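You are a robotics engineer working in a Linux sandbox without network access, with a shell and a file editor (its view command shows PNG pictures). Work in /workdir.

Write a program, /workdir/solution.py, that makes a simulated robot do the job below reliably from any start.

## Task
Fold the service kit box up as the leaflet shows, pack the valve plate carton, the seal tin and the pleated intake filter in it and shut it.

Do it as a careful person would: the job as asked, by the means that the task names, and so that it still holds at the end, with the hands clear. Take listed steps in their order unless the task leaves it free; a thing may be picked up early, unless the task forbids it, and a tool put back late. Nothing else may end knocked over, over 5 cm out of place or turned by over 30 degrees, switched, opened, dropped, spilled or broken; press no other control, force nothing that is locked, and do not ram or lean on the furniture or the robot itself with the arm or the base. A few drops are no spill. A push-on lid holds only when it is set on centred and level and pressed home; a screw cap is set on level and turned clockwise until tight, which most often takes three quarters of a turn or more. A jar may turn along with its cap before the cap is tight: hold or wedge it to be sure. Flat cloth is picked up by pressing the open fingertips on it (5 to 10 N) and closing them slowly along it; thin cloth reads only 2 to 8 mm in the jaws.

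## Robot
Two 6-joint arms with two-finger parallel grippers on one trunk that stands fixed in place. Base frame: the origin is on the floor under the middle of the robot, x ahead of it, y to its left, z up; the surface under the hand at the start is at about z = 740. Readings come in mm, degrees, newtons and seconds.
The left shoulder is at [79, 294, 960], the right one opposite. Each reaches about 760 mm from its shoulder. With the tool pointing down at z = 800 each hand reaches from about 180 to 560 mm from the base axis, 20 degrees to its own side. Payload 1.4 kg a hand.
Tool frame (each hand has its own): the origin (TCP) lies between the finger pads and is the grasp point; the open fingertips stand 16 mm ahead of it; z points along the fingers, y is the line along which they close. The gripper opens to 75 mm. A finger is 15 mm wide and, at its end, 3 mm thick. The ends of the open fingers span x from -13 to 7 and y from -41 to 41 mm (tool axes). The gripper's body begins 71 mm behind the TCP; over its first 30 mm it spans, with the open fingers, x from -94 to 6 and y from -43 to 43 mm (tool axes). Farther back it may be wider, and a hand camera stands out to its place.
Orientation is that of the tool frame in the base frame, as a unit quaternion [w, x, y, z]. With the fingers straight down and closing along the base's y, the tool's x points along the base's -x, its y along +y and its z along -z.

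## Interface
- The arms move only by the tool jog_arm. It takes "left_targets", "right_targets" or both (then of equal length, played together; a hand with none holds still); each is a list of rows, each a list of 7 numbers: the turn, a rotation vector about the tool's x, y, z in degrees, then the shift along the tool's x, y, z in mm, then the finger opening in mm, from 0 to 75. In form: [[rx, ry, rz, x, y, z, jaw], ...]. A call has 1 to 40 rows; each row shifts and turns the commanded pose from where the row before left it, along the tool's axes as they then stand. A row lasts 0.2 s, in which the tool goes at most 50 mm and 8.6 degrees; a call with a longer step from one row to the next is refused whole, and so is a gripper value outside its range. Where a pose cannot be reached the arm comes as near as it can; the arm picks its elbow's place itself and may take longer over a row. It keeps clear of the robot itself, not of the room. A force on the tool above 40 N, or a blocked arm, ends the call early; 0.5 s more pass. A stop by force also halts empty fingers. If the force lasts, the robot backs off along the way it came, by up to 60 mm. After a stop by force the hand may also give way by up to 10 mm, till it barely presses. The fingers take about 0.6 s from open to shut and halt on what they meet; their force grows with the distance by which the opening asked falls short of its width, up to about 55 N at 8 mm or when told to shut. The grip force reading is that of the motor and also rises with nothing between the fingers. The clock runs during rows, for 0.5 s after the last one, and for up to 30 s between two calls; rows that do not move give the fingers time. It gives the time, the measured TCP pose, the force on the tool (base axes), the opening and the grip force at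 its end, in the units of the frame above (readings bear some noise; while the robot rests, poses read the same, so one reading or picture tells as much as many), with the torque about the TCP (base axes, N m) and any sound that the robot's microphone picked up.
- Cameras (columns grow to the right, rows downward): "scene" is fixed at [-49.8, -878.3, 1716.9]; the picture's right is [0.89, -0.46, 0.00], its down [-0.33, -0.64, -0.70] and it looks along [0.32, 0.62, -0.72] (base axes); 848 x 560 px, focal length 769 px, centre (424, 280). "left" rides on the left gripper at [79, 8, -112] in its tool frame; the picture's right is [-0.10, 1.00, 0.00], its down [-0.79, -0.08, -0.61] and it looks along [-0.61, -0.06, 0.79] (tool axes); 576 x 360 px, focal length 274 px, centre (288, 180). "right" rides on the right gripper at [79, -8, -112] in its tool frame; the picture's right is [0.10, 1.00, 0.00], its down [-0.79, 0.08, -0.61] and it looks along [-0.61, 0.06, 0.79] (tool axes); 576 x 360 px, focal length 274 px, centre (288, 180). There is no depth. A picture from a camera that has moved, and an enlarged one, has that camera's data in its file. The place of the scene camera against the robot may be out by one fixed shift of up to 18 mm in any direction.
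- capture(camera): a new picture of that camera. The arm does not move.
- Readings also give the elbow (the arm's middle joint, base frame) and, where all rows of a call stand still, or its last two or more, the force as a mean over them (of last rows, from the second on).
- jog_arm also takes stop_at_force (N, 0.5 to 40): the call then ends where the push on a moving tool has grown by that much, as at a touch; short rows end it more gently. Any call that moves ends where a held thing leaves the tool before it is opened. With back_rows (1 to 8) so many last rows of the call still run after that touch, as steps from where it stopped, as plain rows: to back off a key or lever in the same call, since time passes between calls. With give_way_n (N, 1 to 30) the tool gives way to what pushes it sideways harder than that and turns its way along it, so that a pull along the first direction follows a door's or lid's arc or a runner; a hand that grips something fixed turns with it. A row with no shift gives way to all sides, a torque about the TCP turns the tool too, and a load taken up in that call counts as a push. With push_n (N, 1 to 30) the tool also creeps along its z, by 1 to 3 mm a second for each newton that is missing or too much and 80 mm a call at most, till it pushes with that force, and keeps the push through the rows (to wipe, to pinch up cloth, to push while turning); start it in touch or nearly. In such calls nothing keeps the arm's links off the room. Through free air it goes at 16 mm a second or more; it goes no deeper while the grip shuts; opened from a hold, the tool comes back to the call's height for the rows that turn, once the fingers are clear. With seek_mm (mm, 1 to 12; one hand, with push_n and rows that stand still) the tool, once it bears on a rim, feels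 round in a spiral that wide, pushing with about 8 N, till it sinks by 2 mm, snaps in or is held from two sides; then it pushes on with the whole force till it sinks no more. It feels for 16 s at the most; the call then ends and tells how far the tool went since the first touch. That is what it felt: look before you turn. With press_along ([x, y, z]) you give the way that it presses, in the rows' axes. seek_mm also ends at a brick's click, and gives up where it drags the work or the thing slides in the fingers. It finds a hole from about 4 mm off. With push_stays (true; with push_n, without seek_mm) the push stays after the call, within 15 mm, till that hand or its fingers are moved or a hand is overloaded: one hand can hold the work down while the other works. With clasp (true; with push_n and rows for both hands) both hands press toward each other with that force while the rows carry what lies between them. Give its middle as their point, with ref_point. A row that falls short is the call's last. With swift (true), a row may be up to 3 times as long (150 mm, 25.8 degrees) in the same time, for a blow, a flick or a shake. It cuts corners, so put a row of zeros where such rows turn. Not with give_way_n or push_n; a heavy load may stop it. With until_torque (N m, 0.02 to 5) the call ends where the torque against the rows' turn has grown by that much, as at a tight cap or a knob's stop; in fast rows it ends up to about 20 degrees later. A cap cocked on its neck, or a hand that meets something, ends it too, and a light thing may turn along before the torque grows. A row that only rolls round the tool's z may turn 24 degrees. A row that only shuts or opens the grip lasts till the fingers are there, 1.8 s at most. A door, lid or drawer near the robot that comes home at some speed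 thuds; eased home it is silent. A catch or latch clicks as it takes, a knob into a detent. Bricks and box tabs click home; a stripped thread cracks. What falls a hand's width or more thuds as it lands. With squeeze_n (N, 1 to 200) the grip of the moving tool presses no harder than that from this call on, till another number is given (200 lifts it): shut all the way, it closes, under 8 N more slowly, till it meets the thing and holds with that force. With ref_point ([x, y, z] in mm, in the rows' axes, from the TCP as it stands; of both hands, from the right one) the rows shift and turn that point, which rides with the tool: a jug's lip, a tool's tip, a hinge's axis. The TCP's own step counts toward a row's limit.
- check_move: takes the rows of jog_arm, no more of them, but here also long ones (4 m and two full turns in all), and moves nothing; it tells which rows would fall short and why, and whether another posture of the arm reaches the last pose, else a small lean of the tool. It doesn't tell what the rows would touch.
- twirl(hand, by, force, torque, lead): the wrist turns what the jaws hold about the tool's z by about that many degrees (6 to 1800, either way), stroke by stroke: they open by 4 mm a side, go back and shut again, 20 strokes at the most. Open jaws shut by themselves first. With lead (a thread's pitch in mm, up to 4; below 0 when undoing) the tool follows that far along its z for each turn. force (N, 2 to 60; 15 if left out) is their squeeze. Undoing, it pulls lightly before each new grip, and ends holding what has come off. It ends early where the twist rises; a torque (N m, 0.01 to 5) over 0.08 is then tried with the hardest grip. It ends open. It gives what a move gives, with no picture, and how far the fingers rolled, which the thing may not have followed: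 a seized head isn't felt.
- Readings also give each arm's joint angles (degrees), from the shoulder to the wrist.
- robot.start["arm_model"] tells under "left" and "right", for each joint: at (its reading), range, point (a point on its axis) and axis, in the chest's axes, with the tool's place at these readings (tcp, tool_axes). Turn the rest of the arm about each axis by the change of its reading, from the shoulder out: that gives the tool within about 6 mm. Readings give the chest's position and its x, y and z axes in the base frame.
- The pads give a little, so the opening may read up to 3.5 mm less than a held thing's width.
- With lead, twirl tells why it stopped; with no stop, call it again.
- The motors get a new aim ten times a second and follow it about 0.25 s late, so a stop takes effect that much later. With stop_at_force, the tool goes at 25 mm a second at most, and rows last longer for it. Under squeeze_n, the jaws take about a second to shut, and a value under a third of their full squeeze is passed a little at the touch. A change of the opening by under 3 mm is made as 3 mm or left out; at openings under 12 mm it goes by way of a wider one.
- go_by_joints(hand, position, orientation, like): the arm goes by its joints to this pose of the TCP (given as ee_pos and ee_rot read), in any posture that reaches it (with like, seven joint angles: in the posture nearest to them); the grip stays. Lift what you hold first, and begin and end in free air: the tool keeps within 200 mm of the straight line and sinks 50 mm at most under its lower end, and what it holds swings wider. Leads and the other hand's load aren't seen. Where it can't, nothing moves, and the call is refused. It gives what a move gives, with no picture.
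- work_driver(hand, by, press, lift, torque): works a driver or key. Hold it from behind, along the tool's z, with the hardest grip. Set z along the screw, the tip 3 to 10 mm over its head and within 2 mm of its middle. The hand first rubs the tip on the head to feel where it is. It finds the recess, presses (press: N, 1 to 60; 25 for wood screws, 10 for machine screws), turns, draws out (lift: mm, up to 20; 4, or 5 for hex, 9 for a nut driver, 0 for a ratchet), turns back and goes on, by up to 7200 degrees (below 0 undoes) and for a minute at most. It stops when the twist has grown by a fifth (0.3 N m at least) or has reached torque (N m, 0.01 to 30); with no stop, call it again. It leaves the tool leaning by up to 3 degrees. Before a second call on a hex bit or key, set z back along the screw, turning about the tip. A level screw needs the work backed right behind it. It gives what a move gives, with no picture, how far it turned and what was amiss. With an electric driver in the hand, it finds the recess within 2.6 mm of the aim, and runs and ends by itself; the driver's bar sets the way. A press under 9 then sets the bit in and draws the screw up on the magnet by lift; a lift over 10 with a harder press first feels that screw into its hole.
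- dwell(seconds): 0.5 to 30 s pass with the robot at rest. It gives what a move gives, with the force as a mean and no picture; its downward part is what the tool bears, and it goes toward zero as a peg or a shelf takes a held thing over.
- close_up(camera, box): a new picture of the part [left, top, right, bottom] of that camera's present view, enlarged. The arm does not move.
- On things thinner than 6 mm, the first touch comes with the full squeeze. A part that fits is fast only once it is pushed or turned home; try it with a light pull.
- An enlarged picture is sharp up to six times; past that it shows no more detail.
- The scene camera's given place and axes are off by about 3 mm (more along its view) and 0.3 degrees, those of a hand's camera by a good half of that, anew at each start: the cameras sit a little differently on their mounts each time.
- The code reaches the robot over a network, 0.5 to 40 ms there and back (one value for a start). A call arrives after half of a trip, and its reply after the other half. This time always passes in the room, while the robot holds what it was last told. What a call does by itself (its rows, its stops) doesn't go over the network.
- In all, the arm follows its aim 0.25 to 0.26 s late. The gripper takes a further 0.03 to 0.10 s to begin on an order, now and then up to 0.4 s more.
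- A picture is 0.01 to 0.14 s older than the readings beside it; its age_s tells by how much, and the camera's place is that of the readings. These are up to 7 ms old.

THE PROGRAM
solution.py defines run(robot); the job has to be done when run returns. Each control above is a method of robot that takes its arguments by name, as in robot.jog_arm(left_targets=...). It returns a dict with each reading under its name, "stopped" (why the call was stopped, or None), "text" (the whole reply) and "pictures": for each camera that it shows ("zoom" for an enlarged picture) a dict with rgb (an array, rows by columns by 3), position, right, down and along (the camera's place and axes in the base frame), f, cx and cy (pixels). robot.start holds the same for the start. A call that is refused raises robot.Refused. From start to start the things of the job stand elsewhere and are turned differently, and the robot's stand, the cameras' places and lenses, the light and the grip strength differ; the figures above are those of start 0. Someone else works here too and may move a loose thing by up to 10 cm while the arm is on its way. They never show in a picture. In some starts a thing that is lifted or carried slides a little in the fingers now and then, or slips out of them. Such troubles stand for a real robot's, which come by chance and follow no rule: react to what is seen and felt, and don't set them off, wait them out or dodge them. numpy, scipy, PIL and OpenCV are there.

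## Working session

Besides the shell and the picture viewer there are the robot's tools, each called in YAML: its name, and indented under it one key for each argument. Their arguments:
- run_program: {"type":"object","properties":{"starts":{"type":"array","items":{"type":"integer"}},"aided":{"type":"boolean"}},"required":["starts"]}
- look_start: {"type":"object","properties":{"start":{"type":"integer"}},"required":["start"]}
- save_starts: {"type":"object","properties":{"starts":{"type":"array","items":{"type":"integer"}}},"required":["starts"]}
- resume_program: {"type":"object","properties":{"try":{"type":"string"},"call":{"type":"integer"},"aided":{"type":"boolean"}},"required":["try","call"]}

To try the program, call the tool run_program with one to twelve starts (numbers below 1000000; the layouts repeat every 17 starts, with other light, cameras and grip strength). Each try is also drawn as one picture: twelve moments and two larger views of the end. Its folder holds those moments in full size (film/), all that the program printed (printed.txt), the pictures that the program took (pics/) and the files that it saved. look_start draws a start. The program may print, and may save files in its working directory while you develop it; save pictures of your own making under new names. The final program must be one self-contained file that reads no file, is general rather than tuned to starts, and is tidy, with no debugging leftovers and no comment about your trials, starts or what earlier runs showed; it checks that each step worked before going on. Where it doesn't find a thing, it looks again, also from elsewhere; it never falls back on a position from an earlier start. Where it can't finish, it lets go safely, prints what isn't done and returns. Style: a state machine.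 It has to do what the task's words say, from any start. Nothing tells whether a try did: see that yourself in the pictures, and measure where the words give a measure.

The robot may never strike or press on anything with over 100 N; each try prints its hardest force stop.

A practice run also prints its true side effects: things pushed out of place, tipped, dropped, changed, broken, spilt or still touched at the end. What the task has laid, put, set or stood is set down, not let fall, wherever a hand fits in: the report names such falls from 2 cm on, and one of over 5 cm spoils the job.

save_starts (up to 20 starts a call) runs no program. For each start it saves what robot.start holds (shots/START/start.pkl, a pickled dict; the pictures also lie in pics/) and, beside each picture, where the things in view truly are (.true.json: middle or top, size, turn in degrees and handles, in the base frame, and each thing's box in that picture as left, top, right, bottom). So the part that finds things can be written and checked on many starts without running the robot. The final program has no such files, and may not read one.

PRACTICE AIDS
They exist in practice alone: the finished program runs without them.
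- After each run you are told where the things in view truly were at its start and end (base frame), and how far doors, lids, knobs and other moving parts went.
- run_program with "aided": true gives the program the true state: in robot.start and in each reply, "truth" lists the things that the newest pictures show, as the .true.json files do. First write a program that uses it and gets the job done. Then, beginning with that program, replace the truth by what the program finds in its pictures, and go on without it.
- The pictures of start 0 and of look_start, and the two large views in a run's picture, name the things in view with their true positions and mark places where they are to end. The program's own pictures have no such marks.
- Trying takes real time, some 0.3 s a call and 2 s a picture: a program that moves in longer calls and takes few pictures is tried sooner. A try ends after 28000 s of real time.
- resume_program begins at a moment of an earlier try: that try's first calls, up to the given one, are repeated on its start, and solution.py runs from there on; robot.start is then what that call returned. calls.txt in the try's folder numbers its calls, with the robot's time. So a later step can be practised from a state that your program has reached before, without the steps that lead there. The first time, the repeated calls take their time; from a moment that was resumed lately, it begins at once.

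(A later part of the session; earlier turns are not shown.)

```bash
cd /workdir && wc -l src/*.py && cat src/p5.py
```

```text
  228 src/p1.py
  407 src/p2.py
  264 src/p3.py
  185 src/p4.py
  624 src/p5.py
 1708 total


# ---------------------------------------------------------------- the job

class Job(Bench):
    """The state machine: each state does one step, and the next is chosen by what is then known."""

    # the room that folding takes, in the box's frame
    ROOM = both_halves([(100, -215), (150, -135), (150, 250), (70, 315)])
    SLOTS = {'carton': (33, 2), 'tin': (-36, 30), 'filter': (-36, -28)}  # x toward the robot
    FLAT = 8  # a panel under this angle leaves no room for a fingertip
    # kind: where along its crease, the hand's lean, tilt and opening, bend so far, enough at rest
    FOLDS = {'side': (42, 15, 6, 75, 124, 76), 'wing': (212, 24, 6, 36, 165, 92),
             'flap': (0, 0, 18, 36, 90, 45)}
    PRY_AT = {'side': 55, 'wing': 200, 'flap': 0}

    def __init__(self, robot):
        super().__init__(robot)
        self.seated = False
        self.put_back = None  # sets down what a hand has lifted

    def next_state(self):
        """The next step and its arguments, or None when all is done."""
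        if not self.surveyed:
            return self.survey,
        angle = self.belief.angles
        locked = angle['front'] > 80 and angle['inner'] > 70
        if locked and self.seated and angle['back'] > 17:
            for name in ITEMS:
                if name not in self.packed:
                    return (self.pack, name) if name in self.items else (self.survey,)
            return None if angle['back'] > 82 and angle['lid'] > 84 else (self.shut,)
        for name, place in self.items.items():
            if self.clearance(name, place) < 0:
                return self.move_aside, name
        low = [name for name in ('side+', 'side-') if angle[name] < self.FOLDS['side'][-1]]
        if len(low) < 2 and not self.at_home(bool(low) or locked and self.seated):
            return self.drag, *self.easiest_drag({'side+', 'side-'} - set(low))
        if low:
            name, hand = self.easiest_side(low)
            return self.pry if angle[name] < self.FLAT else self.fold, name, hand
        for end, enough in (('back', 82), ('front', 70)):
            for sign in (-self.near, self.near):
                if angle[signed(f'{end} ear', sign)] < enough:
                    return self.turn_ear, end, sign
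        if not locked:
            if angle['inner'] > 12 or angle['front'] > 30:
                return self.roll,
            return self.hook if angle['top'] > 35 else self.curl if angle['front'] > 10 else self.rock,
        if not self.seated:
            return self.seat,
        names = signed('wing', self.near), signed('wing', -self.near), 'flap'
        for name in names:
            if angle[name] < self.FLAT:
                return self.pry, name, self.rear
        for name in names:
            if angle[name] < self.FOLDS[name[:4]][-1]:
                return self.fold, name, self.rear
        return self.tip,

    def run(self):
        tries = collections.Counter()
        while state := self.next_state():
            step, *arguments = state
            tries[state] += 1
            if tries[state] > 7:
                print('Not done: no success with', step.__name__, *arguments, '-', self.left_to_do())
                break
            try:
                step(*arguments)
            except Trouble as trouble:
                print(step.__name__, *arguments, 'failed:', trouble)
                self.recover()
        self.withdraw()

    def left_to_do(self):
        loose = [name for name in ITEMS if name not in self.packed]
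        return 'the box is not shut' + (f'; not packed: {", ".join(loose)}' if loose else '')

    def withdraw(self):
        """Set down what is held, let go and take both hands away."""
        put_back, self.put_back = self.put_back, None
        with contextlib.suppress(Trouble):
            if put_back:
                put_back()
        for hand, arm in list(self.arms.items()) * 2:
            with contextlib.suppress(Trouble):
                if self.doing[hand] is None:
                    self.go(hand, arm.way(jaw=min(75, arm.gap + 12)), rest=2, squeeze_n=200)
                self.park(hand)

    def recover(self):
        self.withdraw()
        self.belief.disturb(10, 4)
        with contextlib.suppress(Trouble):
            self.survey()

    # ------------------------------------------------------------ the items

    def clearance(self, name, place):
        """How far an item there is from the room that the box takes, now and on its way home."""
        corners = [apply(on_table(*box), at_height(self.ROOM, 0)) for box in (self.belief.place, self.home)]
        room = cv2.convexHull(np.vstack(corners)[:, :2].astype('f4'))
        outline = apply(on_table(*place), at_height(ITEMS[name][0], 0))
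        return -max(cv2.pointPolygonTest(room, (x, y), True) for x, y, _ in outline)

    def item_way(self, frame, lean, z, jaw, push=0, back=0):
        """The hand at an item whose frame has x toward the camera and y between the fingers."""
        return self.way([2 + back, 0, z], (lean, 0), (1, 0), (0, 0, -push), jaw, frame=frame)

    def easiest_grasp(self, name, place, hand, leans=(15, 25)):
        """The ease, frame and lean of the best grasp of an item at that place."""
        others = [other[:2] for key, other in self.items.items() if key != name]
        grasps = []
        for yaw in range(0, 360, 180 if name == 'carton' else 20):
            frame = on_table(*place[:2], place[2] + yaw)
            fingers = apply(frame, [(-8, 43, 0), (-8, -43, 0)])[:, :2]
            room = min([norm(finger - other) - 35 for finger in fingers for other in others] + [25])
            for lean in leans:
                ease = self.arms[hand].ease(*[self.item_way(frame, lean, z, 75) for z in (4, 70)])
                grasps.append((min(ease, room) - lean / 2, frame, lean))
        return max(grasps, key=lambda grasp: grasp[0])

    def pick(self, name):
        """Take an item off the table. Returns the hand and its lean."""
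        hand = 'left' if self.items[name][1] > 0 else 'right'
        self.park(opposite(hand))
        _, frame, lean = self.easiest_grasp(name, self.items[name], hand)
        for z in (80, 45, 45, 45):
            self.fly(hand, self.item_way(frame, lean, z, 75, back=(z - 25) * sin(lean)))
            picture = self.rig.picture(hand)
            self.belief.update(picture)
            seen = [place for place, _ in picture.sightings(name) if norm(place[:2] - frame[:2, 3]) < 150]
            require(seen, f'the {name} is not where it was')
            self.items[name], moved = seen[0], norm(seen[0][:2] - frame[:2, 3])
            yaw = slope(frame[1, 0], frame[0, 0])
            turned = wrap(2 * (seen[0][2] - yaw)) / 2 * (name == 'carton')
            frame = on_table(*seen[0][:2], yaw + turned)
            if moved > 25 or abs(turned) > 15:
                _, frame, lean = self.easiest_grasp(name, seen[0], hand)
            elif z < 80 and moved < 10:
                break
        self.go(hand, self.item_way(frame, lean, 32, 75), rest=2)
        self.rig.settle(hand)
        self.go(hand, self.item_way(frame, lean, 4, 75), speed=10, rest=1)
        gap = self.rig.grip(hand, 0, 15)
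        require(abs(gap - ITEMS[name][2] + 2) < 6, f'the fingers missed the {name}')
        self.put_back = lambda: self.set_down(name, hand, frame, lean, 0)
        return hand, lean

    def set_down(self, name, hand, frame, lean, floor):
        """Carry the item to its frame, lower it onto the floor there and let go."""
        arm, width = self.arms[hand], ITEMS[name][2]
        require(arm.gap > width - 8, f'the {name} has slipped out')
        self.fly(hand, self.item_way(frame, lean, 62 if floor else 25, 0), speed=28)
        self.rig.settle(hand)
        self.go(hand, self.item_way(frame, lean, floor + 12, 0), speed=9)
        self.go(hand, self.item_way(frame, lean, floor + 2, 0, 3), speed=4, rest=1)
        require(arm.gap > width - 8, f'the {name} has slipped out')
        require(arm.spot[2] < TABLE + floor + 14, f'the {name} rests on something')
        self.put_back, jaw = None, arm.gap + 11
        self.rig.grip(hand, jaw)
        self.go(hand, self.item_way(frame, lean, 30, jaw), self.item_way(frame, lean, 75, jaw), speed=15)
        self.go(hand, self.item_way(frame, lean, 90, 75), rest=2)

    def free_places(self, name):
        """Places on the bare mat that are clear of the box's room and of the other items."""
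        bare = cv2.morphologyEx(self.bare.astype('u1'), cv2.MORPH_CLOSE, np.ones((9, 9)))
        margin = 10 * cv2.distanceTransform(np.pad(bare, 1), cv2.DIST_L2, 3)[1:-1, 1:-1]
        others = [other[:2] for key, other in self.items.items() if key != name]
        for x, y, _ in self.GRID[::2, ::2][margin[::2, ::2] >= 55]:
            place = np.array([x, y, 0])
            if self.clearance(name, place) > 18 and all(norm(other - (x, y)) > 90 for other in others):
                yield place

    def move_aside(self, name):
        """Move an item out of the room that the folding takes."""
        hand, lean = self.pick(name)
        places = sorted(self.free_places(name), key=lambda p: norm(p[:2] - self.items[name][:2]))
        for place in places[:60]:
            ease, frame, _ = self.easiest_grasp(name, place, hand, [lean])
            if ease + lean / 2 > 12:
                self.set_down(name, hand, frame, lean, 0)
                self.items[name] = place
                return
        raise Trouble(f'there is no free place for the {name}')

    def pack(self, name):
        hand = 'left' if self.items[name][1] > 0 else 'right'
        x, y = self.SLOTS[name]
        slot = pose(turn([0, 0, 90 * self.own_side(hand)]), [self.near * x, y, 0])
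        hand, lean = self.pick(name)
        self.hover(hand, self.item_way(self.belief.box @ slot, lean, 75, 0))
        self.set_down(name, hand, self.belief.box @ slot, lean, CARD)
        self.packed.add(name)
        del self.items[name]
        self.look(hand)

    # ------------------------------------------------------------ sides, wings and flap

    def station(self, name, hand, prying=False):
        along, lean = (self.PRY_AT[name[:4]], 0) if prying else self.FOLDS[name[:4]][:2]
        return Station(self, hand, name, along * self.own_side(hand), lean)

    def hold_for(self, name, hand):
        if 'side' in name:
            return 8 * self.near, -32 * self.own_side(hand), 26
        return (25 * self.near, 14, 24) if name == 'front' else (0, 152, 34)

    def easiest_side(self, names):
        def ease(name, hand):
            flat, leaning = self.station(name, hand, True), self.station(name, hand)
            ways = [flat.way(-20, z, tilt, -1, 75) for z, tilt in ((3, 4), (25, 4), (3, -22))]
            ways += [leaning.way(r, z, 6, 1, 75) for r, z in ((60, 5), (60, 65), (-20, 27))]
            holding = self.holding_way(opposite(hand), self.hold_for(name, hand), 3)
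            return min(self.arms[hand].ease(*ways), self.arms[opposite(hand)].ease(holding), 10)

        return max(itertools.product(names, (self.rear, self.front)), key=lambda pair: ease(*pair))

    def pry(self, name, hand):
        """Pinch between a panel's edge and the card behind its crease, and tip the edge up."""
        station, arm = self.station(name, hand, True), self.arms[hand]
        width, r = station.width, station.width + 6 - 75
        self.approach(hand, station.way(r, 25, 4, -1, 75))
        if self.belief.angles[name] >= self.FLAT:
            return
        self.go(hand, station.way(r, 9, 4, -1, 75), rest=2)
        self.rig.settle(hand)
        self.go(hand, *[station.way(r, 3, 4, -1, 75, (0, -f)) for f in (0, 5)], speed=3, rest=1)
        self.go(hand, station.way(r, 3, 4, -1, 75, (0, -12)))
        self.go(hand, station.way(r, 3, 3.5, -1, 75, (-4, -20)))
        self.belief.doubt({name: (0, 45)})
        self.rig.grip(hand, 0, 11)
        lifted = 0
        for angle in range(0, 36, 5):
            if arm.gap < width - 4:
                break
            out, up = width * cos(angle), width * sin(angle)
            r = min(0, out - math.sqrt(arm.gap ** 2 - up ** 2))
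            way = station.way(r, 3, -slope(up - 3, out - r), -1, 0, (-4, -25), arm.gap)
            if arm.solve(way.tool, arm.wanted)[1] > 4:
                break
            self.go(hand, way, squeeze_n=14)
            lifted = angle
        self.rig.wait(1)
        self.belief.expect({name: max(0, 0.6 * (lifted - 12))}, 6)
        self.belief.disturb(1.5, 0.7)
        self.go(hand, station.way(r - 5, 25, -6, -1, 75), squeeze_n=200)

    def fold(self, name, hand):
        """Bend a raised panel over till it stays up."""
        _, lean, tilt, jaw, stop, enough = self.FOLDS[name[:4]]
        station = self.station(name, hand)

        def way(r, z, push=(0, 0)):
            return station.way(r, z, tilt, 1, jaw, push)

        self.approach(hand, way(station.width + 5, 68), self.hold_for(name, hand))
        for _ in range(2):
            angle = self.belief.angles[name]
            if not self.FLAT <= angle < enough:
                return
            self.stroke(name, hand, way, station.width, 3.5 + lean / 8, 70 if angle < 28 else stop)
            self.look(hand)

    def stroke(self, name, hand, way, width, low, stop):
        """Lead a panel along its arc with one pad, never far ahead of where the pad has got to."""
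        arm, first = self.arms[hand], min(self.belief.angles[name], 80)
        low = max(low, width * (sin(first) - 0.3))
        top = low + width * (1 - sin(first)) - 1.5

        def arc(angle, gain=1.0, reached=180):
            facing = min(angle, reached + 8)
            wound = np.interp(angle, [first, first / 0.65 + 5], [0.1, 1])
            moment = gain * wound * np.interp(angle, [90, 140], [190, 125])
            across = moment / np.interp(angle, [70, 92], [width, top])
            inward = np.interp(facing, [20, 45, 65, 85, 110, 130], [5, 3.5, 2, 0, 0, 1.5])
            inward *= 1 if first < 28 else wound
            push = turn([0, 0, facing])[:2, :2] @ [-inward, across]
            if angle < 90:
                return way(width * cos(angle), low + width * (sin(angle) - sin(first)), push)
            return way(top * cos(angle) + 1.5, top * sin(angle) + 1.5 + max(0, angle - 140) / 8, push)

        edge = width * cos(first)
        self.go(hand, way(edge + 12, 62), way(edge + 12, low + 16), way(edge + 8, low), rest=2)
        self.rig.settle(hand)
        self.belief.doubt({name: (0, 120)})
        self.go(hand, way(edge, low), arc(first), speed=4)
        angles = np.arange(first, 182, 3)
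        path, reached, gain = np.array([arc(angle).spot for angle in angles]), first, 1
        for _ in range(14):
            self.go(hand, *[arc(min(reached + ahead, stop + 10, 180), gain, reached)
                            for ahead in (10, 20)], speed=6)
            was, reached = reached, angles[np.linalg.norm(path - arm.spot, axis=1).argmin()]
< truncated lines 302-352 >
...n_ear(self, end, sign):
        """Take a standing ear from above and turn it in about its crease."""
        name, side = signed(f'{end} ear', sign), signed('side', sign)
        hand, hold, stop, toward = ((self.rear, (24 * self.near, -30, 33), 155, 1) if end == 'back'
                                    else (self.front, (0, 150, 15), 138, -1))
        near, now = sign == self.near, self.belief.angles[name]
        first = now  # the wrist may not reach round to the ear as it stands

        def way(angle, z=31, jaw=0, wall=88):
            spot = apply(panel_frames({side: wall, name: angle})[name],
                         [sign * (85 + min(z, 45)), toward * (104 if near else 112), CARD / 2])
            camera = toward * panel_frames({side: wall, name: max(angle, first)})[name][:2, 1]
            lean, camera = (-12 * camera, -camera) if near else ((0, 0), camera)
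            return self.way([*spot[:2], z], lean, camera, jaw=jaw)

        while first < now + 40 and self.arms[hand].ease(way(now)) < 3:
            first += 5
        self.approach(hand, way(now, 65, 44, self.belief.angles[side]), hold)
        wall, now = min(88, self.belief.angles[side] + 4), self.belief.angles[name]
        self.go(hand, way(now, 31, 44, wall), speed=15, rest=1)
        self.go(hand, way((now + max(now, first)) / 2, 31, 25, wall + 2))
        self.belief.doubt({name: (0, 100)})
        require(0.5 < self.rig.grip(hand, 0, 25) < 9, 'the fingers missed the ear')
        self.go(hand, *map(way, np.linspace(max(now, first), stop, 9)), swing=8, rest=2)
        self.rig.wait(4)
        require(self.arms[hand].gap > 0.5, 'the ear has slipped out')
        rest = 0.62 * (stop - 10)
        self.belief.expect({name: rest}, 2, sure=True)
        self.go(hand, *map(way, np.linspace(stop, rest + 3, 4)[1:]), *[way(rest + 3, 31, 30, wall)] * 3,
                way(rest + 3, 70, 30, wall), swing=8, speed=20, squeeze_n=200)

    def rock(self):
        """Tip the box up by a front ear, so that the table bends the front wall's crease."""
        hand, sign = self.front, self.near

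        def way(seat, tip=0, z=34, jaw=0, push=0):
            """seat presses the side upright and the ear's foot on the bottom."""
            motion = (about([0, -71.6, 0], [tip, 0, 0]) @ about([sign * 86.5, 0, 1.5], [0, -sign * seat, 0])
                      @ about([sign * 88, -68, 0], [0, 0, -0.3 * sign * seat]))
            tool = self.way([sign * 47, -72, z], frame=self.belief.box @ motion).tool
            return Way(tool, push=(0, 0, -push), jaw=jaw)

        self.approach(hand, way(0, z=74, jaw=40))
        self.go(hand, way(0, jaw=40), speed=15, rest=1)
        require(0.5 < self.rig.grip(hand, 0, 30) < 9, 'the fingers missed the ear')
        self.go(hand, way(14), way(14, push=8), swing=4, rest=1)
        self.belief.doubt({'front': (0, 45)})
        self.belief.disturb(4, 2)
        self.put_back = lambda: self.go(hand, way(14), speed=15, swing=4)
        for tip in (10, 20, 30, 38):
            self.go(hand, way(14, tip, push=8), speed=15, swing=3)
        self.rig.wait(3)
        self.belief.expect({'front': 16}, 6)
        self.go(hand, *[way(14, tip, push=8) for tip in (30, 23, 15, 8, 0)], way(14), way(4),
                speed=20, swing=5, rest=1)
        self.put_back = None
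        self.rig.grip(hand, 40)
        self.go(hand, way(4, z=84, jaw=40), rest=2)
        self.look(hand)

    def curl(self):
        """With the front wall held flat, bend the crease at its top."""
        hand = self.front

        def way(y, z, push=(0, 0), lean=34):
            return self.way([-10 * self.near, y, z], (0, -lean), push=(0, *push), jaw=0)

        self.approach(hand, way(-202, 45))
        if self.belief.angles['front'] <= 10:
            return
        self.go(hand, way(-187, 10), way(-164, 10), speed=12, rest=2)
        self.hold(self.rear, (19 * self.near, -99, 28), 16)
        self.belief.doubt({'front': (0, 30), 'top': (0, 80)})
        self.go(hand, way(-156, 14, (2, 1)), way(-146, 24, (4, 2)), way(-134, 33, (5, 1)), speed=5)
        for y, z in ((-122, 37), (-112, 35), (-106, 32)):
            self.rig.track(hand, way(y, z, lean=38), 9)
        self.rig.wait(3)
        self.belief.expect({'front': 12, 'top': 60, 'inner': 3}, 5)
        self.go(hand, way(-142, 34), way(-167, 25), speed=15)

    def hook(self):
        """Take the inner wall from above and bend it in; a pull keeps the softer crease from giving."""
        hand = self.front

        def way(angle, crease, along=12, jaw=0, pull=0):
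            box, crease = self.belief.box, np.array([3 * self.near, *crease])
            tips = crease + along * np.array([0, -cos(angle), sin(angle)])
            tool = self.way(tips, (0, angle - 90)).tool @ about(TIP, [0, -26, 0])
            return Way(tool, apply(inverse(tool) @ box, crease), box[:3, :3] @ [0, -pull, -pull / 8], jaw)

        def resting(along, jaw):
            angle = self.belief.angles
            crease = apply(panel_frames(angle)['inner'], [0, -126.6, CARD / 2])[1:]
            return way(angle['front'] + angle['top'] + angle['inner'], crease, along, jaw)

        self.approach(hand, resting(75, 44), (0, 150, 15))
        if self.belief.angles['top'] <= 35:
            return
        self.go(hand, resting(12, 44), speed=15, rest=1)
        require(0.5 < self.rig.grip(hand, 0, 30) < 9, 'the fingers missed the inner wall')
        self.rig.grip(hand, 0)
        self.belief.doubt({'front': (0, 30), 'top': (30, 80), 'inner': (0, 60)})
        self.go(hand, way(88, (-120, 10), pull=8), swing=4)
        self.go(self.rear, self.arms[self.rear].way(self.belief.box[:3, :3] @ [0, 7, -23]))
        for angle, pull in ((100, 12), (110, 13), (118, 14.2), (125, 15.8), (131, 17.5), (137, 19.5)):
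            self.go(hand, way(angle, (-120, 10), pull=pull), swing=3)
        self.rig.wait(3)
        self.belief.expect({'front': 8, 'top': 56, 'inner': 27}, 5)
        self.go(hand, way(110, (-121, 11), pull=8), resting(12, 0), swing=4, rest=1)
        self.rig.grip(hand, 44)
        self.go(hand, resting(75, 44), rest=2)

    def roll(self):
        """One fingertip raises the front wall, the other turns the inner wall down over the ears."""
        hand, arm = self.front, self.arms[self.front]

        def lift(front, force=0, out=0):
            wall, normal = np.array([[-cos(front), sin(front)], [-sin(front), -cos(front)]])
            y, z = (-71.6, 1.5) + np.interp(front, [10, 85], [45, 37]) * wall + (4 + out) * normal
            return self.way([8 * self.near, y, max(z, 4)], (0, -36 - front / 12),
                            push=(0, *(-force * normal)), jaw=75, finger=(0, -1))

        def way(tip, other, push=(0, 0)):
            run, rise = np.subtract(tip, other)
            return self.way([8 * self.near, *tip], (0, -slope(rise, run)), push=(0, *push),
                            jaw=math.hypot(run, rise), finger=(0, 1))

        def middle(y, z, jaw, push=0):
            return self.way([8 * self.near, y, z], (0, -3), push=(0, 0, -push), jaw=jaw)

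        def before(front, y, z=0):
            return lift(front).moved(pose(np.eye(3), self.belief.box[:3, :3] @ [0, -y, z]))

        self.approach(hand, before(10, 55, 66), self.hold_for('front', hand))
        first = self.belief.angles['front']
        self.go(hand, before(first, 50, 18), before(first, 22), speed=15, rest=2)
        self.rig.settle(hand)
        self.belief.doubt({'front': (0, 90), 'top': (15, 75), 'inner': (20, 75)})
        self.go(hand, before(first, 6), lift(first + 5, 2), speed=5)
        self.go(hand, lift(first + 20, 4), speed=5)
        for front in np.arange(first + 35, 78, 15):
            self.rig.track(hand, lift(front), 8)
        self.rig.track(hand, lift(83), 8, tries=3)
        ahead = arm.push @ self.belief.box[:3, 1]
        self.go(hand, way((-38, 72), (-80, 37), (ahead - 1, -1)), speed=5, squeeze_n=9)
        self.go(hand, way((-36, 56), (-79, 34), (ahead - 4, -4)), speed=5)
        for push in range(6, 20, 3):
            self.go(hand, way((-37, 40), (-78, 30), (0, -push)), speed=5, rest=1)
            if arm.spot[2] < TABLE + 42:
                break
        self.go(hand, way((-44, 27), (-77, 24), (0, -8)), speed=5)
        self.go(hand, middle(-61, 20, 29, 8), middle(-61, 7, 28, 9), speed=4, rest=1)
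        require(arm.spot[2] < TABLE + 24, 'the inner wall does not go down')
        self.go(hand, middle(-63, 7, 27))
        self.rig.grip(hand, 0, 30)
        self.rig.grip(hand, 0)
        self.go(hand, middle(-69, 8, 0), rest=2)
        require(5 < arm.gap < 12, 'the tabs are not in their slots')
        self.rig.grip(hand, 36)
        self.go(hand, middle(-69, 90, 36))
        walls = 'front', 'top', 'inner', 'side+', 'side-', 'front ear+', 'front ear-'
        self.belief.expect(dict.fromkeys(walls, 90), 2, sure=True)
        self.seated = False

    def seat(self):
        """Press on the double wall, so that its tabs click home."""
        def way(z, push=0):
            return self.way([0, -67, z], camera=(0, -1), push=(0, 0, -push), jaw=0)

        self.approach(self.front, way(80))
        self.go(self.front, way(60), rest=2)
        self.go(self.front, way(52), way(52, 14), speed=5, rest=2)
        require(abs(self.arms[self.front].spot[2] - TABLE - 54) < 12, 'the finger missed the wall')
        self.go(self.front, way(52), way(85))
        self.seated = True

    # ------------------------------------------------------------ back wall and lid

    def tip(self):
        """Tip the box over backward by its double wall, so that the table bends the back wall up."""
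        hand = self.rear

        def way(angle, load=1.0):
            box, down = self.belief.box, load * np.interp(angle, [0, 50], [4, 9])
            tool = self.way([0, -68, 25], frame=box @ about([0, 71.6, 1.5], [-angle, 0, 0])).tool
            return Way(tool, apply(inverse(tool) @ box, [0, 71.6 + 200 / down, 0]),
                       box[:3, :3] @ [0, 0.3 * down, -down])

        self.approach(hand, self.way([0, -68, 75], jaw=50))
        self.go(hand, self.way([0, -68, 25], jaw=50), speed=15, rest=1)
        require(6 < self.rig.grip(hand, 0, 30) < 13, 'the fingers missed the double wall')
        self.rig.grip(hand, 0)
        self.belief.doubt({'back': (0, 50)})
        self.belief.disturb(4, 2)
        self.put_back = lambda: self.go(hand, self.way([0, -68, 25]), speed=15, swing=4)
        for angle in (10, 25, 40, 55, 72):
            self.go(hand, way(angle), speed=15, swing=5)
        self.rig.wait(4)
        self.belief.expect({'back': 28, 'lid': 1}, 4)
        self.go(hand, *[way(angle, 0.4) for angle in (58, 43, 29, 14, 0)], speed=18, rest=1)
        self.go(hand, self.way([0, -68, 25]))
        self.put_back = None
        self.rig.grip(hand, 50)
        self.go(hand, self.way([0, -68, 90], jaw=50), rest=2)
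        self.look(hand)

    def behind(self, y, z, lean, push):
        """The open rear hand, its lower fingertip behind the back wall and its upper over the lid."""
        return self.way([0, y, z], (0, lean), push=(0, *push), jaw=58, finger=(0, 1))

    def shut(self):
        self.raise_back()
        self.tuck()
        self.park(self.rear)
        self.rig.wait(3)
        self.belief.expect({'back': 88, 'lid': 91, 'flap': 88, 'wing+': 92, 'wing-': 92}, 3)
        self.belief.disturb(8, 2)
        self.go(self.front, self.upright(300, 130 * self.near, 200), rest=2)
        self.look(self.front)

    def raise_back(self):
        """One hand pins the double wall; the other raises the back wall and leans the lid in."""
        def pin(y, z, push=(0, 0)):
            return self.way([0, y, z], (0, -42), push=(0, *push), jaw=0)

        self.approach(self.front, pin(-87, 85))
        self.go(self.front, pin(-66, 66), speed=20, rest=2)
        self.rig.settle(self.front)
        self.go(self.front, pin(-66, 53), pin(-66, 53, (0, -6)), speed=4, rest=1)
        self.go(self.front, pin(-66, 53, (3, -18)))
        require(self.arms[self.front].spot[2] > TABLE + 45, 'the finger slid off the double wall')
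        self.hover(self.rear, self.behind(290, 110, 56, (0, 0)))
        self.go(self.rear, self.behind(290, 20, 56, (0, 0)), speed=30, rest=1)
        self.belief.doubt({'back': (20, 92), 'lid': (0, 96)})
        path = (233, 20, 0), (193, 57, -1), (148, 46, -1), (108, 40, -3), (70, 38, -6)
        self.go(self.rear, *[self.behind(y, z, 56, (push, -1)) for y, z, push in path], speed=10)
        self.go(self.rear, self.behind(70, 37, 50, (-6, -3)), self.behind(71, 37, 46, (-3, -4)),
                speed=10, swing=3)
        self.go(self.front, pin(-66, 53), pin(-86, 68), pin(-126, 103), speed=15)

    def tuck(self):
        """One finger leads the lid down while the other turns the flap in behind the double wall."""
        front, rear = self.front, self.rear

        def way(y, z, lean, push=(0, 0)):
            return self.way([8 * self.near, y, z], (0, -lean), push=(0, *push), jaw=45, finger=(0, -1))

        def back(lean, push):
            return self.behind(71, 37, lean, (-push, -4))

        flap = panel_frames({'back': 90, 'lid': 63, 'flap': self.belief.angles['flap']})['flap']
        y, z = apply(flap, [0, 280, 0])[1:] + [-8, 1]
        lean = math.degrees(math.asin(np.clip((65.5 - 0.51 * y - z) / 45, -0.5, 0.7)))
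        self.go(front, way(-150, 165, 20), way(y, 165, lean), way(y, 135, lean))
        self.go(front, way(y, z, lean), speed=12, rest=2)
        self.rig.settle(front)
        self.belief.doubt({'flap': (10, 100)})
        self.rig.move({front: [way(y + 8, z - 1, lean, (1, 0)), way(-60, z - 4, 14, (2.5, 0)),
                               way(-53, 91, 15, (3.3, 0))],
                       rear: [back(46, 3), back(46, 5)]}, speed=5, rest=1)
        self.rig.track(front, way(-53, 91, 15), 4.5, tries=2, tolerance=3)
        push = self.arms[front].push @ self.belief.box[:3, 1]
        self.rig.move({front: [way(-54, 73, 14, (push, -1)), way(-55, 60, 10, (push, -2))],
                       rear: [back(42, 5), back(37, 5)]}, speed=6, rest=1)
        tucked = self.arms[front].spot[2] < TABLE + 72
        if tucked:
            self.rig.move({front: [way(-65, 61, 10, (1, -2)), way(-79, 62, 10, (0, -2))],
                           rear: [back(37, 3), back(37, 2)]}, speed=5)
            self.go(front, way(-77, 57, 3, (0, -4)), way(-75, 51, 1, (0, -8)), speed=5, rest=2)
            self.go(rear, self.behind(71, 37, 37, (0, 0)), self.behind(131, 67, 37, (0, 0)))
            self.go(front, way(-75, 51, 1), way(-90, 140, 1))
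        else:
            self.go(front, way(-70, 90, 15), way(-150, 165, 20), speed=12)
            self.go(rear, self.behind(71, 37, 46, (0, 0)), self.behind(200, 60, 56, (0, 0)), speed=12)
        self.belief.expect({'back': 75, 'lid': 65}, 10)
        require(tucked, 'the flap has caught on the double wall')


def run(robot):
    Job(robot).run()
```

```bash
cd /workdir && cat src/p3.py
```

```text
# ---------------------------------------------------------------- motion

def opposite(hand):
    return HANDS[1 - HANDS.index(hand)]


class Way:
    """A way point: the tool's pose, the point of it that works, its push and the jaws' opening."""

    def __init__(self, tool, point=TIP, push=(0, 0, 0), jaw=None):
        self.tool, self.jaw = tool, jaw
        self.point, self.push = np.array(point, float), np.array(push, float)

    @property
    def spot(self):
        return apply(self.tool, self.point)

    def moved(self, motion):
        return Way(motion @ self.tool, self.point, self.push, self.jaw)

    def raised(self, height):
        return self.moved(pose(np.eye(3), [0, 0, height]))


class Arm:
    """One soft arm: what it reads, what it was told and what it takes to get it somewhere."""

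    STIFFNESS = np.array([80, 80, 80, 10, 10, 10])  # N m per radian
    GIVE = 0.6  # mm per N that the readings run ahead of a loaded fingertip
    WRIST = np.array([-44, 0, -170])
    BULK = np.array([(*WRIST, 60), (79, 0, -112, 30), (-44, 75, -86, 15), (-44, -75, -86, 15)])

    def __init__(self, start, hand):
        self.hand, self.chain = hand, Chain(start, hand)
        self.read(start)
        self.told(self.reading, 75)
        self.halt()
        self.lost = False  # after a stop, the robot's command is known only roughly
        self.last_seen, self.errors, self.point = self.joints, np.zeros(6), TIP
        self.mount = self.lens = inverse(self.reading) @ Picture(hand, start['pictures'][hand]).read
        self.sense = np.zeros(6)  # which way each joint moved last
        self.friction = np.array([[0.25, 1.3, 0.3, 0.4, 0.55, 0.6], [0.25, 1.2, 1.1, 0.4, 0.55, 0.6]])

    def read(self, reply):
        w, x, y, z = reply[f'{self.hand}_ee_rot']
        self.reading = pose(Rotation.from_quat([x, y, z, w]).as_matrix(), reply[f'{self.hand}_ee_pos'])
        joints = np.array(reply[f'{self.hand}_joint angles'])[Chain.MOVING]
        self.joints, self.gap = self.chain.solve(self.reading, joints)[0], reply[f'{self.hand}_finger_gap']

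    def told(self, tool, jaw):
        self.command, self.jaw = tool, jaw
        self.sent = self.chain.solve(tool, self.joints)[0]

    def halt(self):
        self.wanted, self.push = self.joints, np.zeros(3)

    def tool(self, joints):
        return self.chain.forward(joints + self.errors)

    def way(self, push=(0, 0, 0), jaw=None):
        """The way point that the arm is aiming at, with another push or opening."""
        return Way(self.tool(self.wanted), self.point, push, jaw)

    @property
    def spot(self):
        """Where the working point truly is."""
        return apply(self.tool(self.joints), self.point) - self.GIVE * self.push

    def solve(self, tool, near=None):
        if near is None:
            x, y, _ = tool[:3, 3] - self.chain.points[0]
            near = np.array([slope(y, x), 35, 75, 60, 90, 0])
        return self.chain.solve(tool, near, self.errors)

    def reach(self, tool, near=None):
        joints, miss = self.solve(tool, near)
        require(miss < 8, f'the {self.hand} hand cannot reach {tool[:3, 3].round()}')
        return joints

    def ease(self, *ways):
        """The least room, roughly in degrees, to a joint's limit, full stretch or the stand."""
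        room = [25]
        for way in ways:
            joints, miss = self.solve(way.tool)
            x, y, z = apply(way.tool, self.BULK[:, :3]).T
            clear = np.linalg.norm(np.maximum([x - 158, abs(y) - 436, abs(z - 848) - 23], 0), axis=0)
            room += [*(joints - self.chain.low - miss), *(self.chain.high - joints - miss),
                     joints[2] - 25 - miss, *(clear - self.BULK[:, 3]) / 2]
        return min(room)

    def jacobian(self, joints, point):
        tool, jacobian = self.chain.links(joints + self.errors)
        return jacobian[:3] + np.cross(jacobian[3:].T, tool[:3, :3] @ point).T

    def order(self, joints, point, push):
        """The command that brings the joints there against their friction, and exerts the push."""
        self.sense = np.clip(self.sense + 5 * (joints - self.wanted), -1, 1)
        self.wanted, self.point, self.push = joints, point, push
        load = np.degrees(push @ self.jacobian(joints, point) / 1000 / self.STIFFNESS)
        drag = (self.friction[0] * (self.sense + 1) + self.friction[1] * (self.sense - 1)) / 2
        return self.chain.forward(np.clip(joints + load + drag, self.chain.low + 0.5,
                                          self.chain.high - 0.5))

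    def learn_friction(self, before):
        """After a free move: how far each joint that moved has stayed behind its command."""
        lag, went = self.sent - self.joints, self.joints - before
        for i, most in enumerate([1.2, 2.2, 2.2, 1.2, 1.2, 1.2]):
            if abs(went[i]) > 0.3 and self.sense[i] == np.sign(went[i]) and abs(lag[i]) < most:
                side = int(went[i] < 0)
                self.friction[side, i] += 0.4 * (lag[i] * self.sense[i] - self.friction[side, i])


class Rig:
    """Moves both arms through way points."""

    def __init__(self, robot):
        self.robot = robot
        self.arms = {hand: Arm(robot.start, hand) for hand in HANDS}

    def call(self, name, **arguments):
        try:
            reply = getattr(self.robot, name)(**arguments)
        except self.robot.Refused as refusal:
            raise Trouble(str(refusal))
        if 'left_ee_pos' in reply:
            for arm in self.arms.values():
                arm.read(reply)
        return reply

    def picture(self, hand):
        return Picture(hand, self.call('capture', camera=hand)['pictures'][hand])

    def wait(self, seconds):
        self.call('dwell', seconds=seconds)

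    def move(self, plan, speed=25, swing=6, rest=0, **options):
        """Go through each hand's way points, by at most speed mm and swing degrees a row."""
        arms = {hand: self.arms[hand] for hand in plan}
        last = {hand: arm.way(arm.push, arm.jaw) for hand, arm in arms.items()}
        joints, path = {hand: arm.wanted for hand, arm in arms.items()}, []
        for i in range(max(map(len, plan.values()))):
            ways = {hand: copy.copy(ways[min(i, len(ways) - 1)]) for hand, ways in plan.items()}
            count = 1
            for hand, way in ways.items():
                way.jaw = last[hand].jaw if way.jaw is None else way.jaw
                count = max(count, norm((way.tool - last[hand].tool)[:3, 3]) / speed,
                            norm(turn_between(last[hand].tool, way.tool)) / swing,
                            norm(way.push - last[hand].push) / 5)
            for t in np.linspace(0, 1, math.ceil(count - 1e-6) + 1)[1:]:
                path.append({})
                for hand, way in ways.items():
                    was = last[hand]
                    joints[hand] = arms[hand].reach(blend(was.tool, way.tool, t), joints[hand])
                    jaw = was.jaw + t * (way.jaw - was.jaw) if was.jaw and way.jaw else way.jaw
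                    path[-1][hand] = joints[hand], way.point, was.push + t * (way.push - was.push), jaw
            last = ways
        goals = [{hand: (arms[hand].order(*aim), jaw) for hand, (*aim, jaw) in step.items()}
                 for step in path]
        self.play(goals + goals[-1:] * rest, rest > 1, **options)

    def grip(self, hand, jaw, squeeze=200):
        self.play([{hand: (self.arms[hand].command, jaw)}], squeeze_n=squeeze)
        return self.arms[hand].gap

    def settle(self, hand):
        """Nudge the joints that friction holds short of their aims."""
        arm = self.arms[hand]
        for _ in range(3):
            if norm(arm.spot - arm.way().spot) < 1.5:
                return
            error = arm.wanted - arm.joints
            sense, off = np.sign(error), abs(error) > [0.08, 0.08, 0.08, 0.15, 0.15, 0.4]
            friction = np.where(error > 0, *arm.friction)
            stuck = (arm.sent - arm.joints) * sense > friction - 0.2
            aims = np.where(stuck, arm.sent + np.clip(error, -1, 1), arm.wanted + sense * friction)
            arm.sense = np.where(off, sense, arm.sense)
            self.play([{hand: (arm.chain.forward(np.where(off, aims, arm.sent)), arm.jaw)}] * 2, True)

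    def track(self, hand, way, most=12, tries=1, tolerance=2):
        """Go to a way point under an unknown load: what the tool falls short by adds to its push."""
        arm = self.arms[hand]
        for i in range(tries):
            miss, jacobian = arm.way().spot - arm.spot, arm.jacobian(arm.wanted, arm.point)
            if i and norm(miss) < tolerance:
                return
            push = arm.push + 0.7 * np.linalg.solve(jacobian / arm.STIFFNESS @ jacobian.T / 1000, miss)
            push *= min(1, most / (norm(push) + 1e-6))
            self.move({hand: [Way(way.tool, way.point, push, way.jaw)]}, speed=6, swing=5)

    def rows(self, goals):
        """The goals, with more in between where a step would be too long for one row."""
        rows, last = [], {hand: (self.arms[hand].command, None) for hand in goals[0]}
        for goal in goals:
            count = max(max(norm((tool - last[hand][0])[:3, 3]) / 49,
                            norm(turn_between(last[hand][0], tool)) / 8.5, 1)
                        for hand, (tool, _) in goal.items())
            rows += [{hand: (blend(last[hand][0], tool, t), jaw) for hand, (tool, jaw) in goal.items()}
                     for t in np.linspace(0, 1, math.ceil(count) + 1)[1:]]
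            last = goal
        return rows

    def jog(self, rows, **options):
        """One call of jog_arm. Returns how many rows were done, and why the next one was not."""
        for hand in rows[0]:
            tools = [self.arms[hand].command] + [row[hand][0] for row in rows]
            options[f'{hand}_targets'] = [
                np.r_[turn_between(a, b), (inverse(a) @ b)[:3, 3], np.clip(row[hand][1], 0, 75)].tolist()
                for a, b, row in zip(tools, tools[1:], rows)]
        reply = self.call('jog_arm', **options)
        short = re.search(r'\w+ hand out of reach.*', reply['text'])
        stop = reply['stopped'] or short and short[0]
        at = re.search(r'row (\d+)', stop or '')
        row = min(int(at[1]), len(rows)) if at else len(rows)
        for hand, arm in self.arms.items():
            tool, jaw = rows[row - 1].get(hand, (arm.command, arm.jaw))
            if reply['stopped']:
                tool, arm.lost = arm.reading, True
            elif short := re.search(f'{hand} hand out of reach.*?short by ([0-9.]+)', reply['text']):
                last = rows[row - 2][hand][0] if row > 1 else arm.command
                part = float(short[1]) / (norm((tool - last)[:3, 3]) + 0.1)
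                tool, arm.lost = blend(tool, last, min(part, 1)), True
            arm.told(tool, jaw)
        return row - bool(stop), stop

    def anchor(self, hand):
        """In free air: give the command outright if it is not known."""
        arm = self.arms[hand]
        if arm.lost:
            like = np.zeros(7)
            like[Chain.MOVING] = arm.sent
            turned = np.roll(Rotation.from_matrix(arm.command[:3, :3]).as_quat(), 1)
            with contextlib.suppress(Trouble):
                self.call('go_by_joints', hand=hand, position=arm.command[:3, 3].tolist(),
                          orientation=turned.tolist(), like=like.tolist())
                arm.lost = False

    def play(self, goals, learn=False, **options):
        """Command the goals, each {hand: (pose, opening)}, and go on after harmless stops."""
        before, stops = {hand: self.arms[hand].joints for hand in goals[0]}, 0
        while goals:
            rows = self.rows(goals)
            done, stop = self.jog(rows[:40], **options)
            goals, stops = rows[done:], stops + bool(stop)
            if stop and (stops > 3 or not self.remedy(stop, list(before))):
                for hand in before:
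                    self.arms[hand].halt()
                raise Trouble(stop)
        for hand, joints in before.items():
            if learn and not self.arms[hand].push.any():
                self.arms[hand].learn_friction(joints)

    def remedy(self, stop, hands):
        """Whether the rows can go on: open fingers only brushed the box, or room has been made."""
        if 'held thing left' in stop:
            return self.arms[re.search('left|right', stop)[0]].jaw > 20
        if 'other arm' not in stop or len(hands) > 1:
            return False
        arm, other = self.arms[hands[0]], self.arms[opposite(hands[0])]
        away = apply(other.reading, Arm.WRIST) - apply(arm.reading, Arm.WRIST)
        way, lean = other.way(other.push), 6 * unit(np.cross([0, 0, 1], away))
        self.move({other.hand: [way.moved(about(way.spot, lean))]}, swing=3)
        return True
```

```bash
cd /workdir && cat src/p4.py
```

```text
# ---------------------------------------------------------------- basic moves at the bench

class Bench:
    """What is known of the things on the table, and the basic moves among them."""

    # where a hand surveys from: x, y to its own side, lean, how far it looks to its own side
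    OUTLOOKS = [(255, 230, 4, 0), (360, 230, 12, 0), (300, 160, 6, 50), (330, 330, 14, 0),
                (400, 410, 12, 50), (400, 410, 12, -70)]
    GRID = np.dstack([*np.meshgrid(np.arange(150, 700, 10), np.arange(-700, 701, 10)),
                      np.full((141, 55), TABLE)])

    def __init__(self, robot):
        self.rig = Rig(robot)
        self.arms = self.rig.arms
        self.belief = Belief(self.arms)
        self.items, self.packed, self.surveyed = {}, set(), False
        self.bare = np.zeros(self.GRID.shape[:2], bool)  # where the mat has been seen
        self.doing = dict.fromkeys(HANDS)  # 'parked', or how that hand holds the card down
        self.near = 1  # the sign of the box's x that faces the robot
        self.front, self.rear = HANDS  # the hands on the side of the front wall and of the lid

    def own_side(self, hand):
        return 1 if hand == self.rear else -1

    def way(self, spot, lean=(0, 0), camera=None, push=(0, 0, 0), jaw=None, finger=None, gap=None,
            frame=None):
        """A way point in the box's frame, or in another.

        The hand's top leans toward +x and +y by lean, and its camera stands toward camera, else
        toward the robot. At spot is the fingertip on the side of finger, else the middle of both.
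        """
        frame = self.belief.box if frame is None else frame
        z = -unit([*np.tan(np.radians(lean)), 1])
        y = unit(np.cross(z, [*((self.near, 0) if camera is None else camera), 0]))
        axes, point = np.column_stack([np.cross(y, z), y, z]), TIP
        if finger is not None:
            point = TIP + [0, np.sign(y[:2] @ finger) * (jaw if gap is None else gap) / 2, 0]
        return Way(frame @ pose(axes, spot - axes @ point), point, frame[:3, :3] @ push, jaw)

    def upright(self, x, y, z, lean=0, yaw=0):
        return self.way([x, y, z], (-lean, 0), (-cos(yaw), -sin(yaw)), jaw=75, frame=on_table(0, 0, 0))

    def go(self, hand, *ways, **options):
        self.doing[hand] = None
        self.rig.move({hand: ways}, **options)

    def card_points(self):
        frames = panel_frames(self.belief.angles)
        return np.vstack([apply(self.belief.box @ frames[name], EDGES[name][0]) for name in PANELS])

    def cleared(self, arm, joints, card, jaw=None):
        """The way point at these joints, raised clear of the box, the items and the stand."""
        tool = arm.tool(joints)
        tips = apply(tool, [TIP + [0, 37, 0], TIP - [0, 37, 0]])
        away = np.linalg.norm(card[:, :2] - tips.mean(0)[:2], axis=1)
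        height = max(TABLE + np.interp(tool[0, 3], [260, 300], [75, 45]),
                     (card[:, 2] + 22 - np.maximum(away - 80, 0)).max())
        tool[2, 3] += max(0, height - tips[:, 2].min())
        return Way(arm.tool(arm.solve(tool, joints)[0]), jaw=jaw)

    def fly(self, hand, way, rest=2, speed=40):
        """Up, across by the joints and down to a way point."""
        arm, card = self.arms[hand], self.card_points()
        first, last = arm.wanted, arm.reach(way.tool)
        between = np.linspace(first, last, 2 + int(abs(last - first).max() / 9))[1:]
        path = [self.cleared(arm, joints, card, way.jaw) for joints in between]
        unload = [arm.way()] if arm.push.any() else []
        self.go(hand, *unload, self.cleared(arm, first, card), *path, way, speed=speed, swing=8.4,
                rest=rest)
        self.rig.anchor(hand)

    def park(self, hand):
        if self.doing[hand] != 'parked':
            self.fly(hand, self.upright(290, 380 if hand == 'left' else -380, 170), rest=0)
            self.doing[hand] = 'parked'

    def look(self, hand):
        """Bring the belief up to date; if the box is not recognised, look from higher up."""
        if not self.belief.update(self.rig.picture(hand)):
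            way = self.arms[hand].way()
            self.go(hand, way.raised(90), rest=2)
            require(self.belief.update(self.rig.picture(hand)), 'the box is not to be seen')

    def hover(self, hand, way):
        """Fly to a way point by the box and look, till the hand is there by what it sees."""
        for _ in range(3):
            box = self.belief.box
            self.fly(hand, way)
            self.look(hand)
            way = way.moved(self.belief.box @ inverse(box))
            require(norm((self.belief.box - box)[:3, 3]) < 35, 'the box has moved')
            if norm(way.spot - self.arms[hand].spot) < 12:
                return
        raise Trouble(f'the {hand} hand does not get to the box')

    def holding_way(self, hand, hold, z, force=0):
        """The hand leans to its own side; if the arm needs it, also toward the robot, or it rolls."""
        (x, y, lean), side = hold, 1 if hand == 'left' else -1
        frame = on_table(*apply(self.belief.box, [x, y, 0])[:2], 0)

        def way(leans, camera, z, force=0):
            push = -force * np.r_[np.divide(leans, 140), 1]
            return self.way([0, 0, z], leans, camera, push, 0, frame=frame)

        stances = [((tilt, side * lean), (-1, 0)) for tilt in (0, -12, -24)]
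        stances.insert(1, ((0, side * max(lean, 36)), (0, side)))
        stance = max(stances, key=lambda s: min(8, self.arms[hand].ease(way(*s, 3), way(*s, 75))))
        return way(*stance, z, force)

    def hold(self, hand, hold, force=20):
        """Hold the card down with shut fingers; hold is x, y and their lean to the hand's side."""
        if self.doing[hand] != hold:
            self.hover(hand, self.holding_way(hand, hold, 75))
            self.go(hand, self.holding_way(hand, hold, 24), speed=20, rest=2)
            self.rig.settle(hand)
            self.go(hand, *[self.holding_way(hand, hold, 3, f) for f in (0, 6)], speed=4, rest=1)
            self.go(hand, self.holding_way(hand, hold, 3, force))
            self.doing[hand] = hold

    def approach(self, hand, way, hold=None):
        """Bring a hand to a way point, with the other holding the card down, or else parked."""
        other = opposite(hand)
        if hold is None or self.doing[other] != hold:
            self.park(other)
            if hold:
                self.fly(hand, way, rest=0)
                self.hold(other, hold)
        self.hover(hand, way)

    def survey(self):
        """Look over the table with both hands till the box and all loose items are found."""
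        first = not self.belief.found
        pictures = [Picture(hand, self.rig.robot.start['pictures'][hand]) for hand in HANDS * first]
        for hand in HANDS * (not first):
            self.park(hand)
        self.items, seen, looked = {}, set(), []
        for i, (x, y, lean, yaw) in enumerate(self.OUTLOOKS):
            self.doing = dict.fromkeys(HANDS)
            with contextlib.suppress(Trouble):
                self.rig.move({'left': [self.upright(x, y, 250, lean, yaw)],
                               'right': [self.upright(x, -y, 250, lean, -yaw)]}, 45, 8, rest=2)
            pictures += [self.rig.picture(hand) for hand in HANDS]
            if i == 0:
                continue
            for arm in self.arms.values() if first and i == 1 else ():
                arm.lens = true_mount(arm.mount, [p for p in pictures if p.hand == arm.hand])
            seen |= {picture.hand for picture in pictures if self.belief.update(picture, not first)}
            looked, pictures = looked + pictures, []
            if len(seen) == 2 and self.find_items(looked):
                break
        require(len(seen) == 2, 'the box is not to be seen')
        if not self.surveyed and cos(self.belief.place[2]) > 0:
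            self.near, self.front, self.rear = -1, 'right', 'left'
        self.surveyed = True

    def find_items(self, pictures):
        """Note where the mat is bare and where the loose items lie. Returns whether all were seen."""
        sightings = {name: [] for name in ITEMS if name not in self.packed}
        for picture in pictures:
            picture.camera = self.belief.camera(picture, self.belief.state)
            self.bare |= picture.from_above(picture.mat, self.GRID) > 0.5
            for name, seen in sightings.items():
                seen += picture.sightings(name)
        self.items = {name: max(seen, key=lambda sighting: sighting[1])[0]
                      for name, seen in sightings.items() if seen}
        return len(self.items) == len(sightings)


class Station:
    """Way points across the crease of a side, a wing or the flap: r outward from it, z upward."""

    def __init__(self, bench, hand, name, along, lean=0):
        _, point, axis, outline = PANELS[name]
        self.bench, self.out = bench, np.array([-axis[1], axis[0]])
        self.origin = point * abs(self.out) + along * np.abs(axis)
        self.width = ((outline - self.origin) @ self.out).max()
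        self.camera = np.array([bench.near, 0] if name == 'flap' else [0, bench.own_side(hand)])
        self.lean = lean * self.camera

    def way(self, r, z, tilt, finger, jaw, push=(0, 0), gap=None):
        """The hand's top tilts outward; finger is 1 for the outer tip, -1 the inner, 0 between."""
        return self.bench.way([*(self.origin + r * self.out), z], self.lean + tilt * self.out,
                              self.camera, [*(push[0] * self.out), push[1]], jaw, finger * self.out, gap)
```

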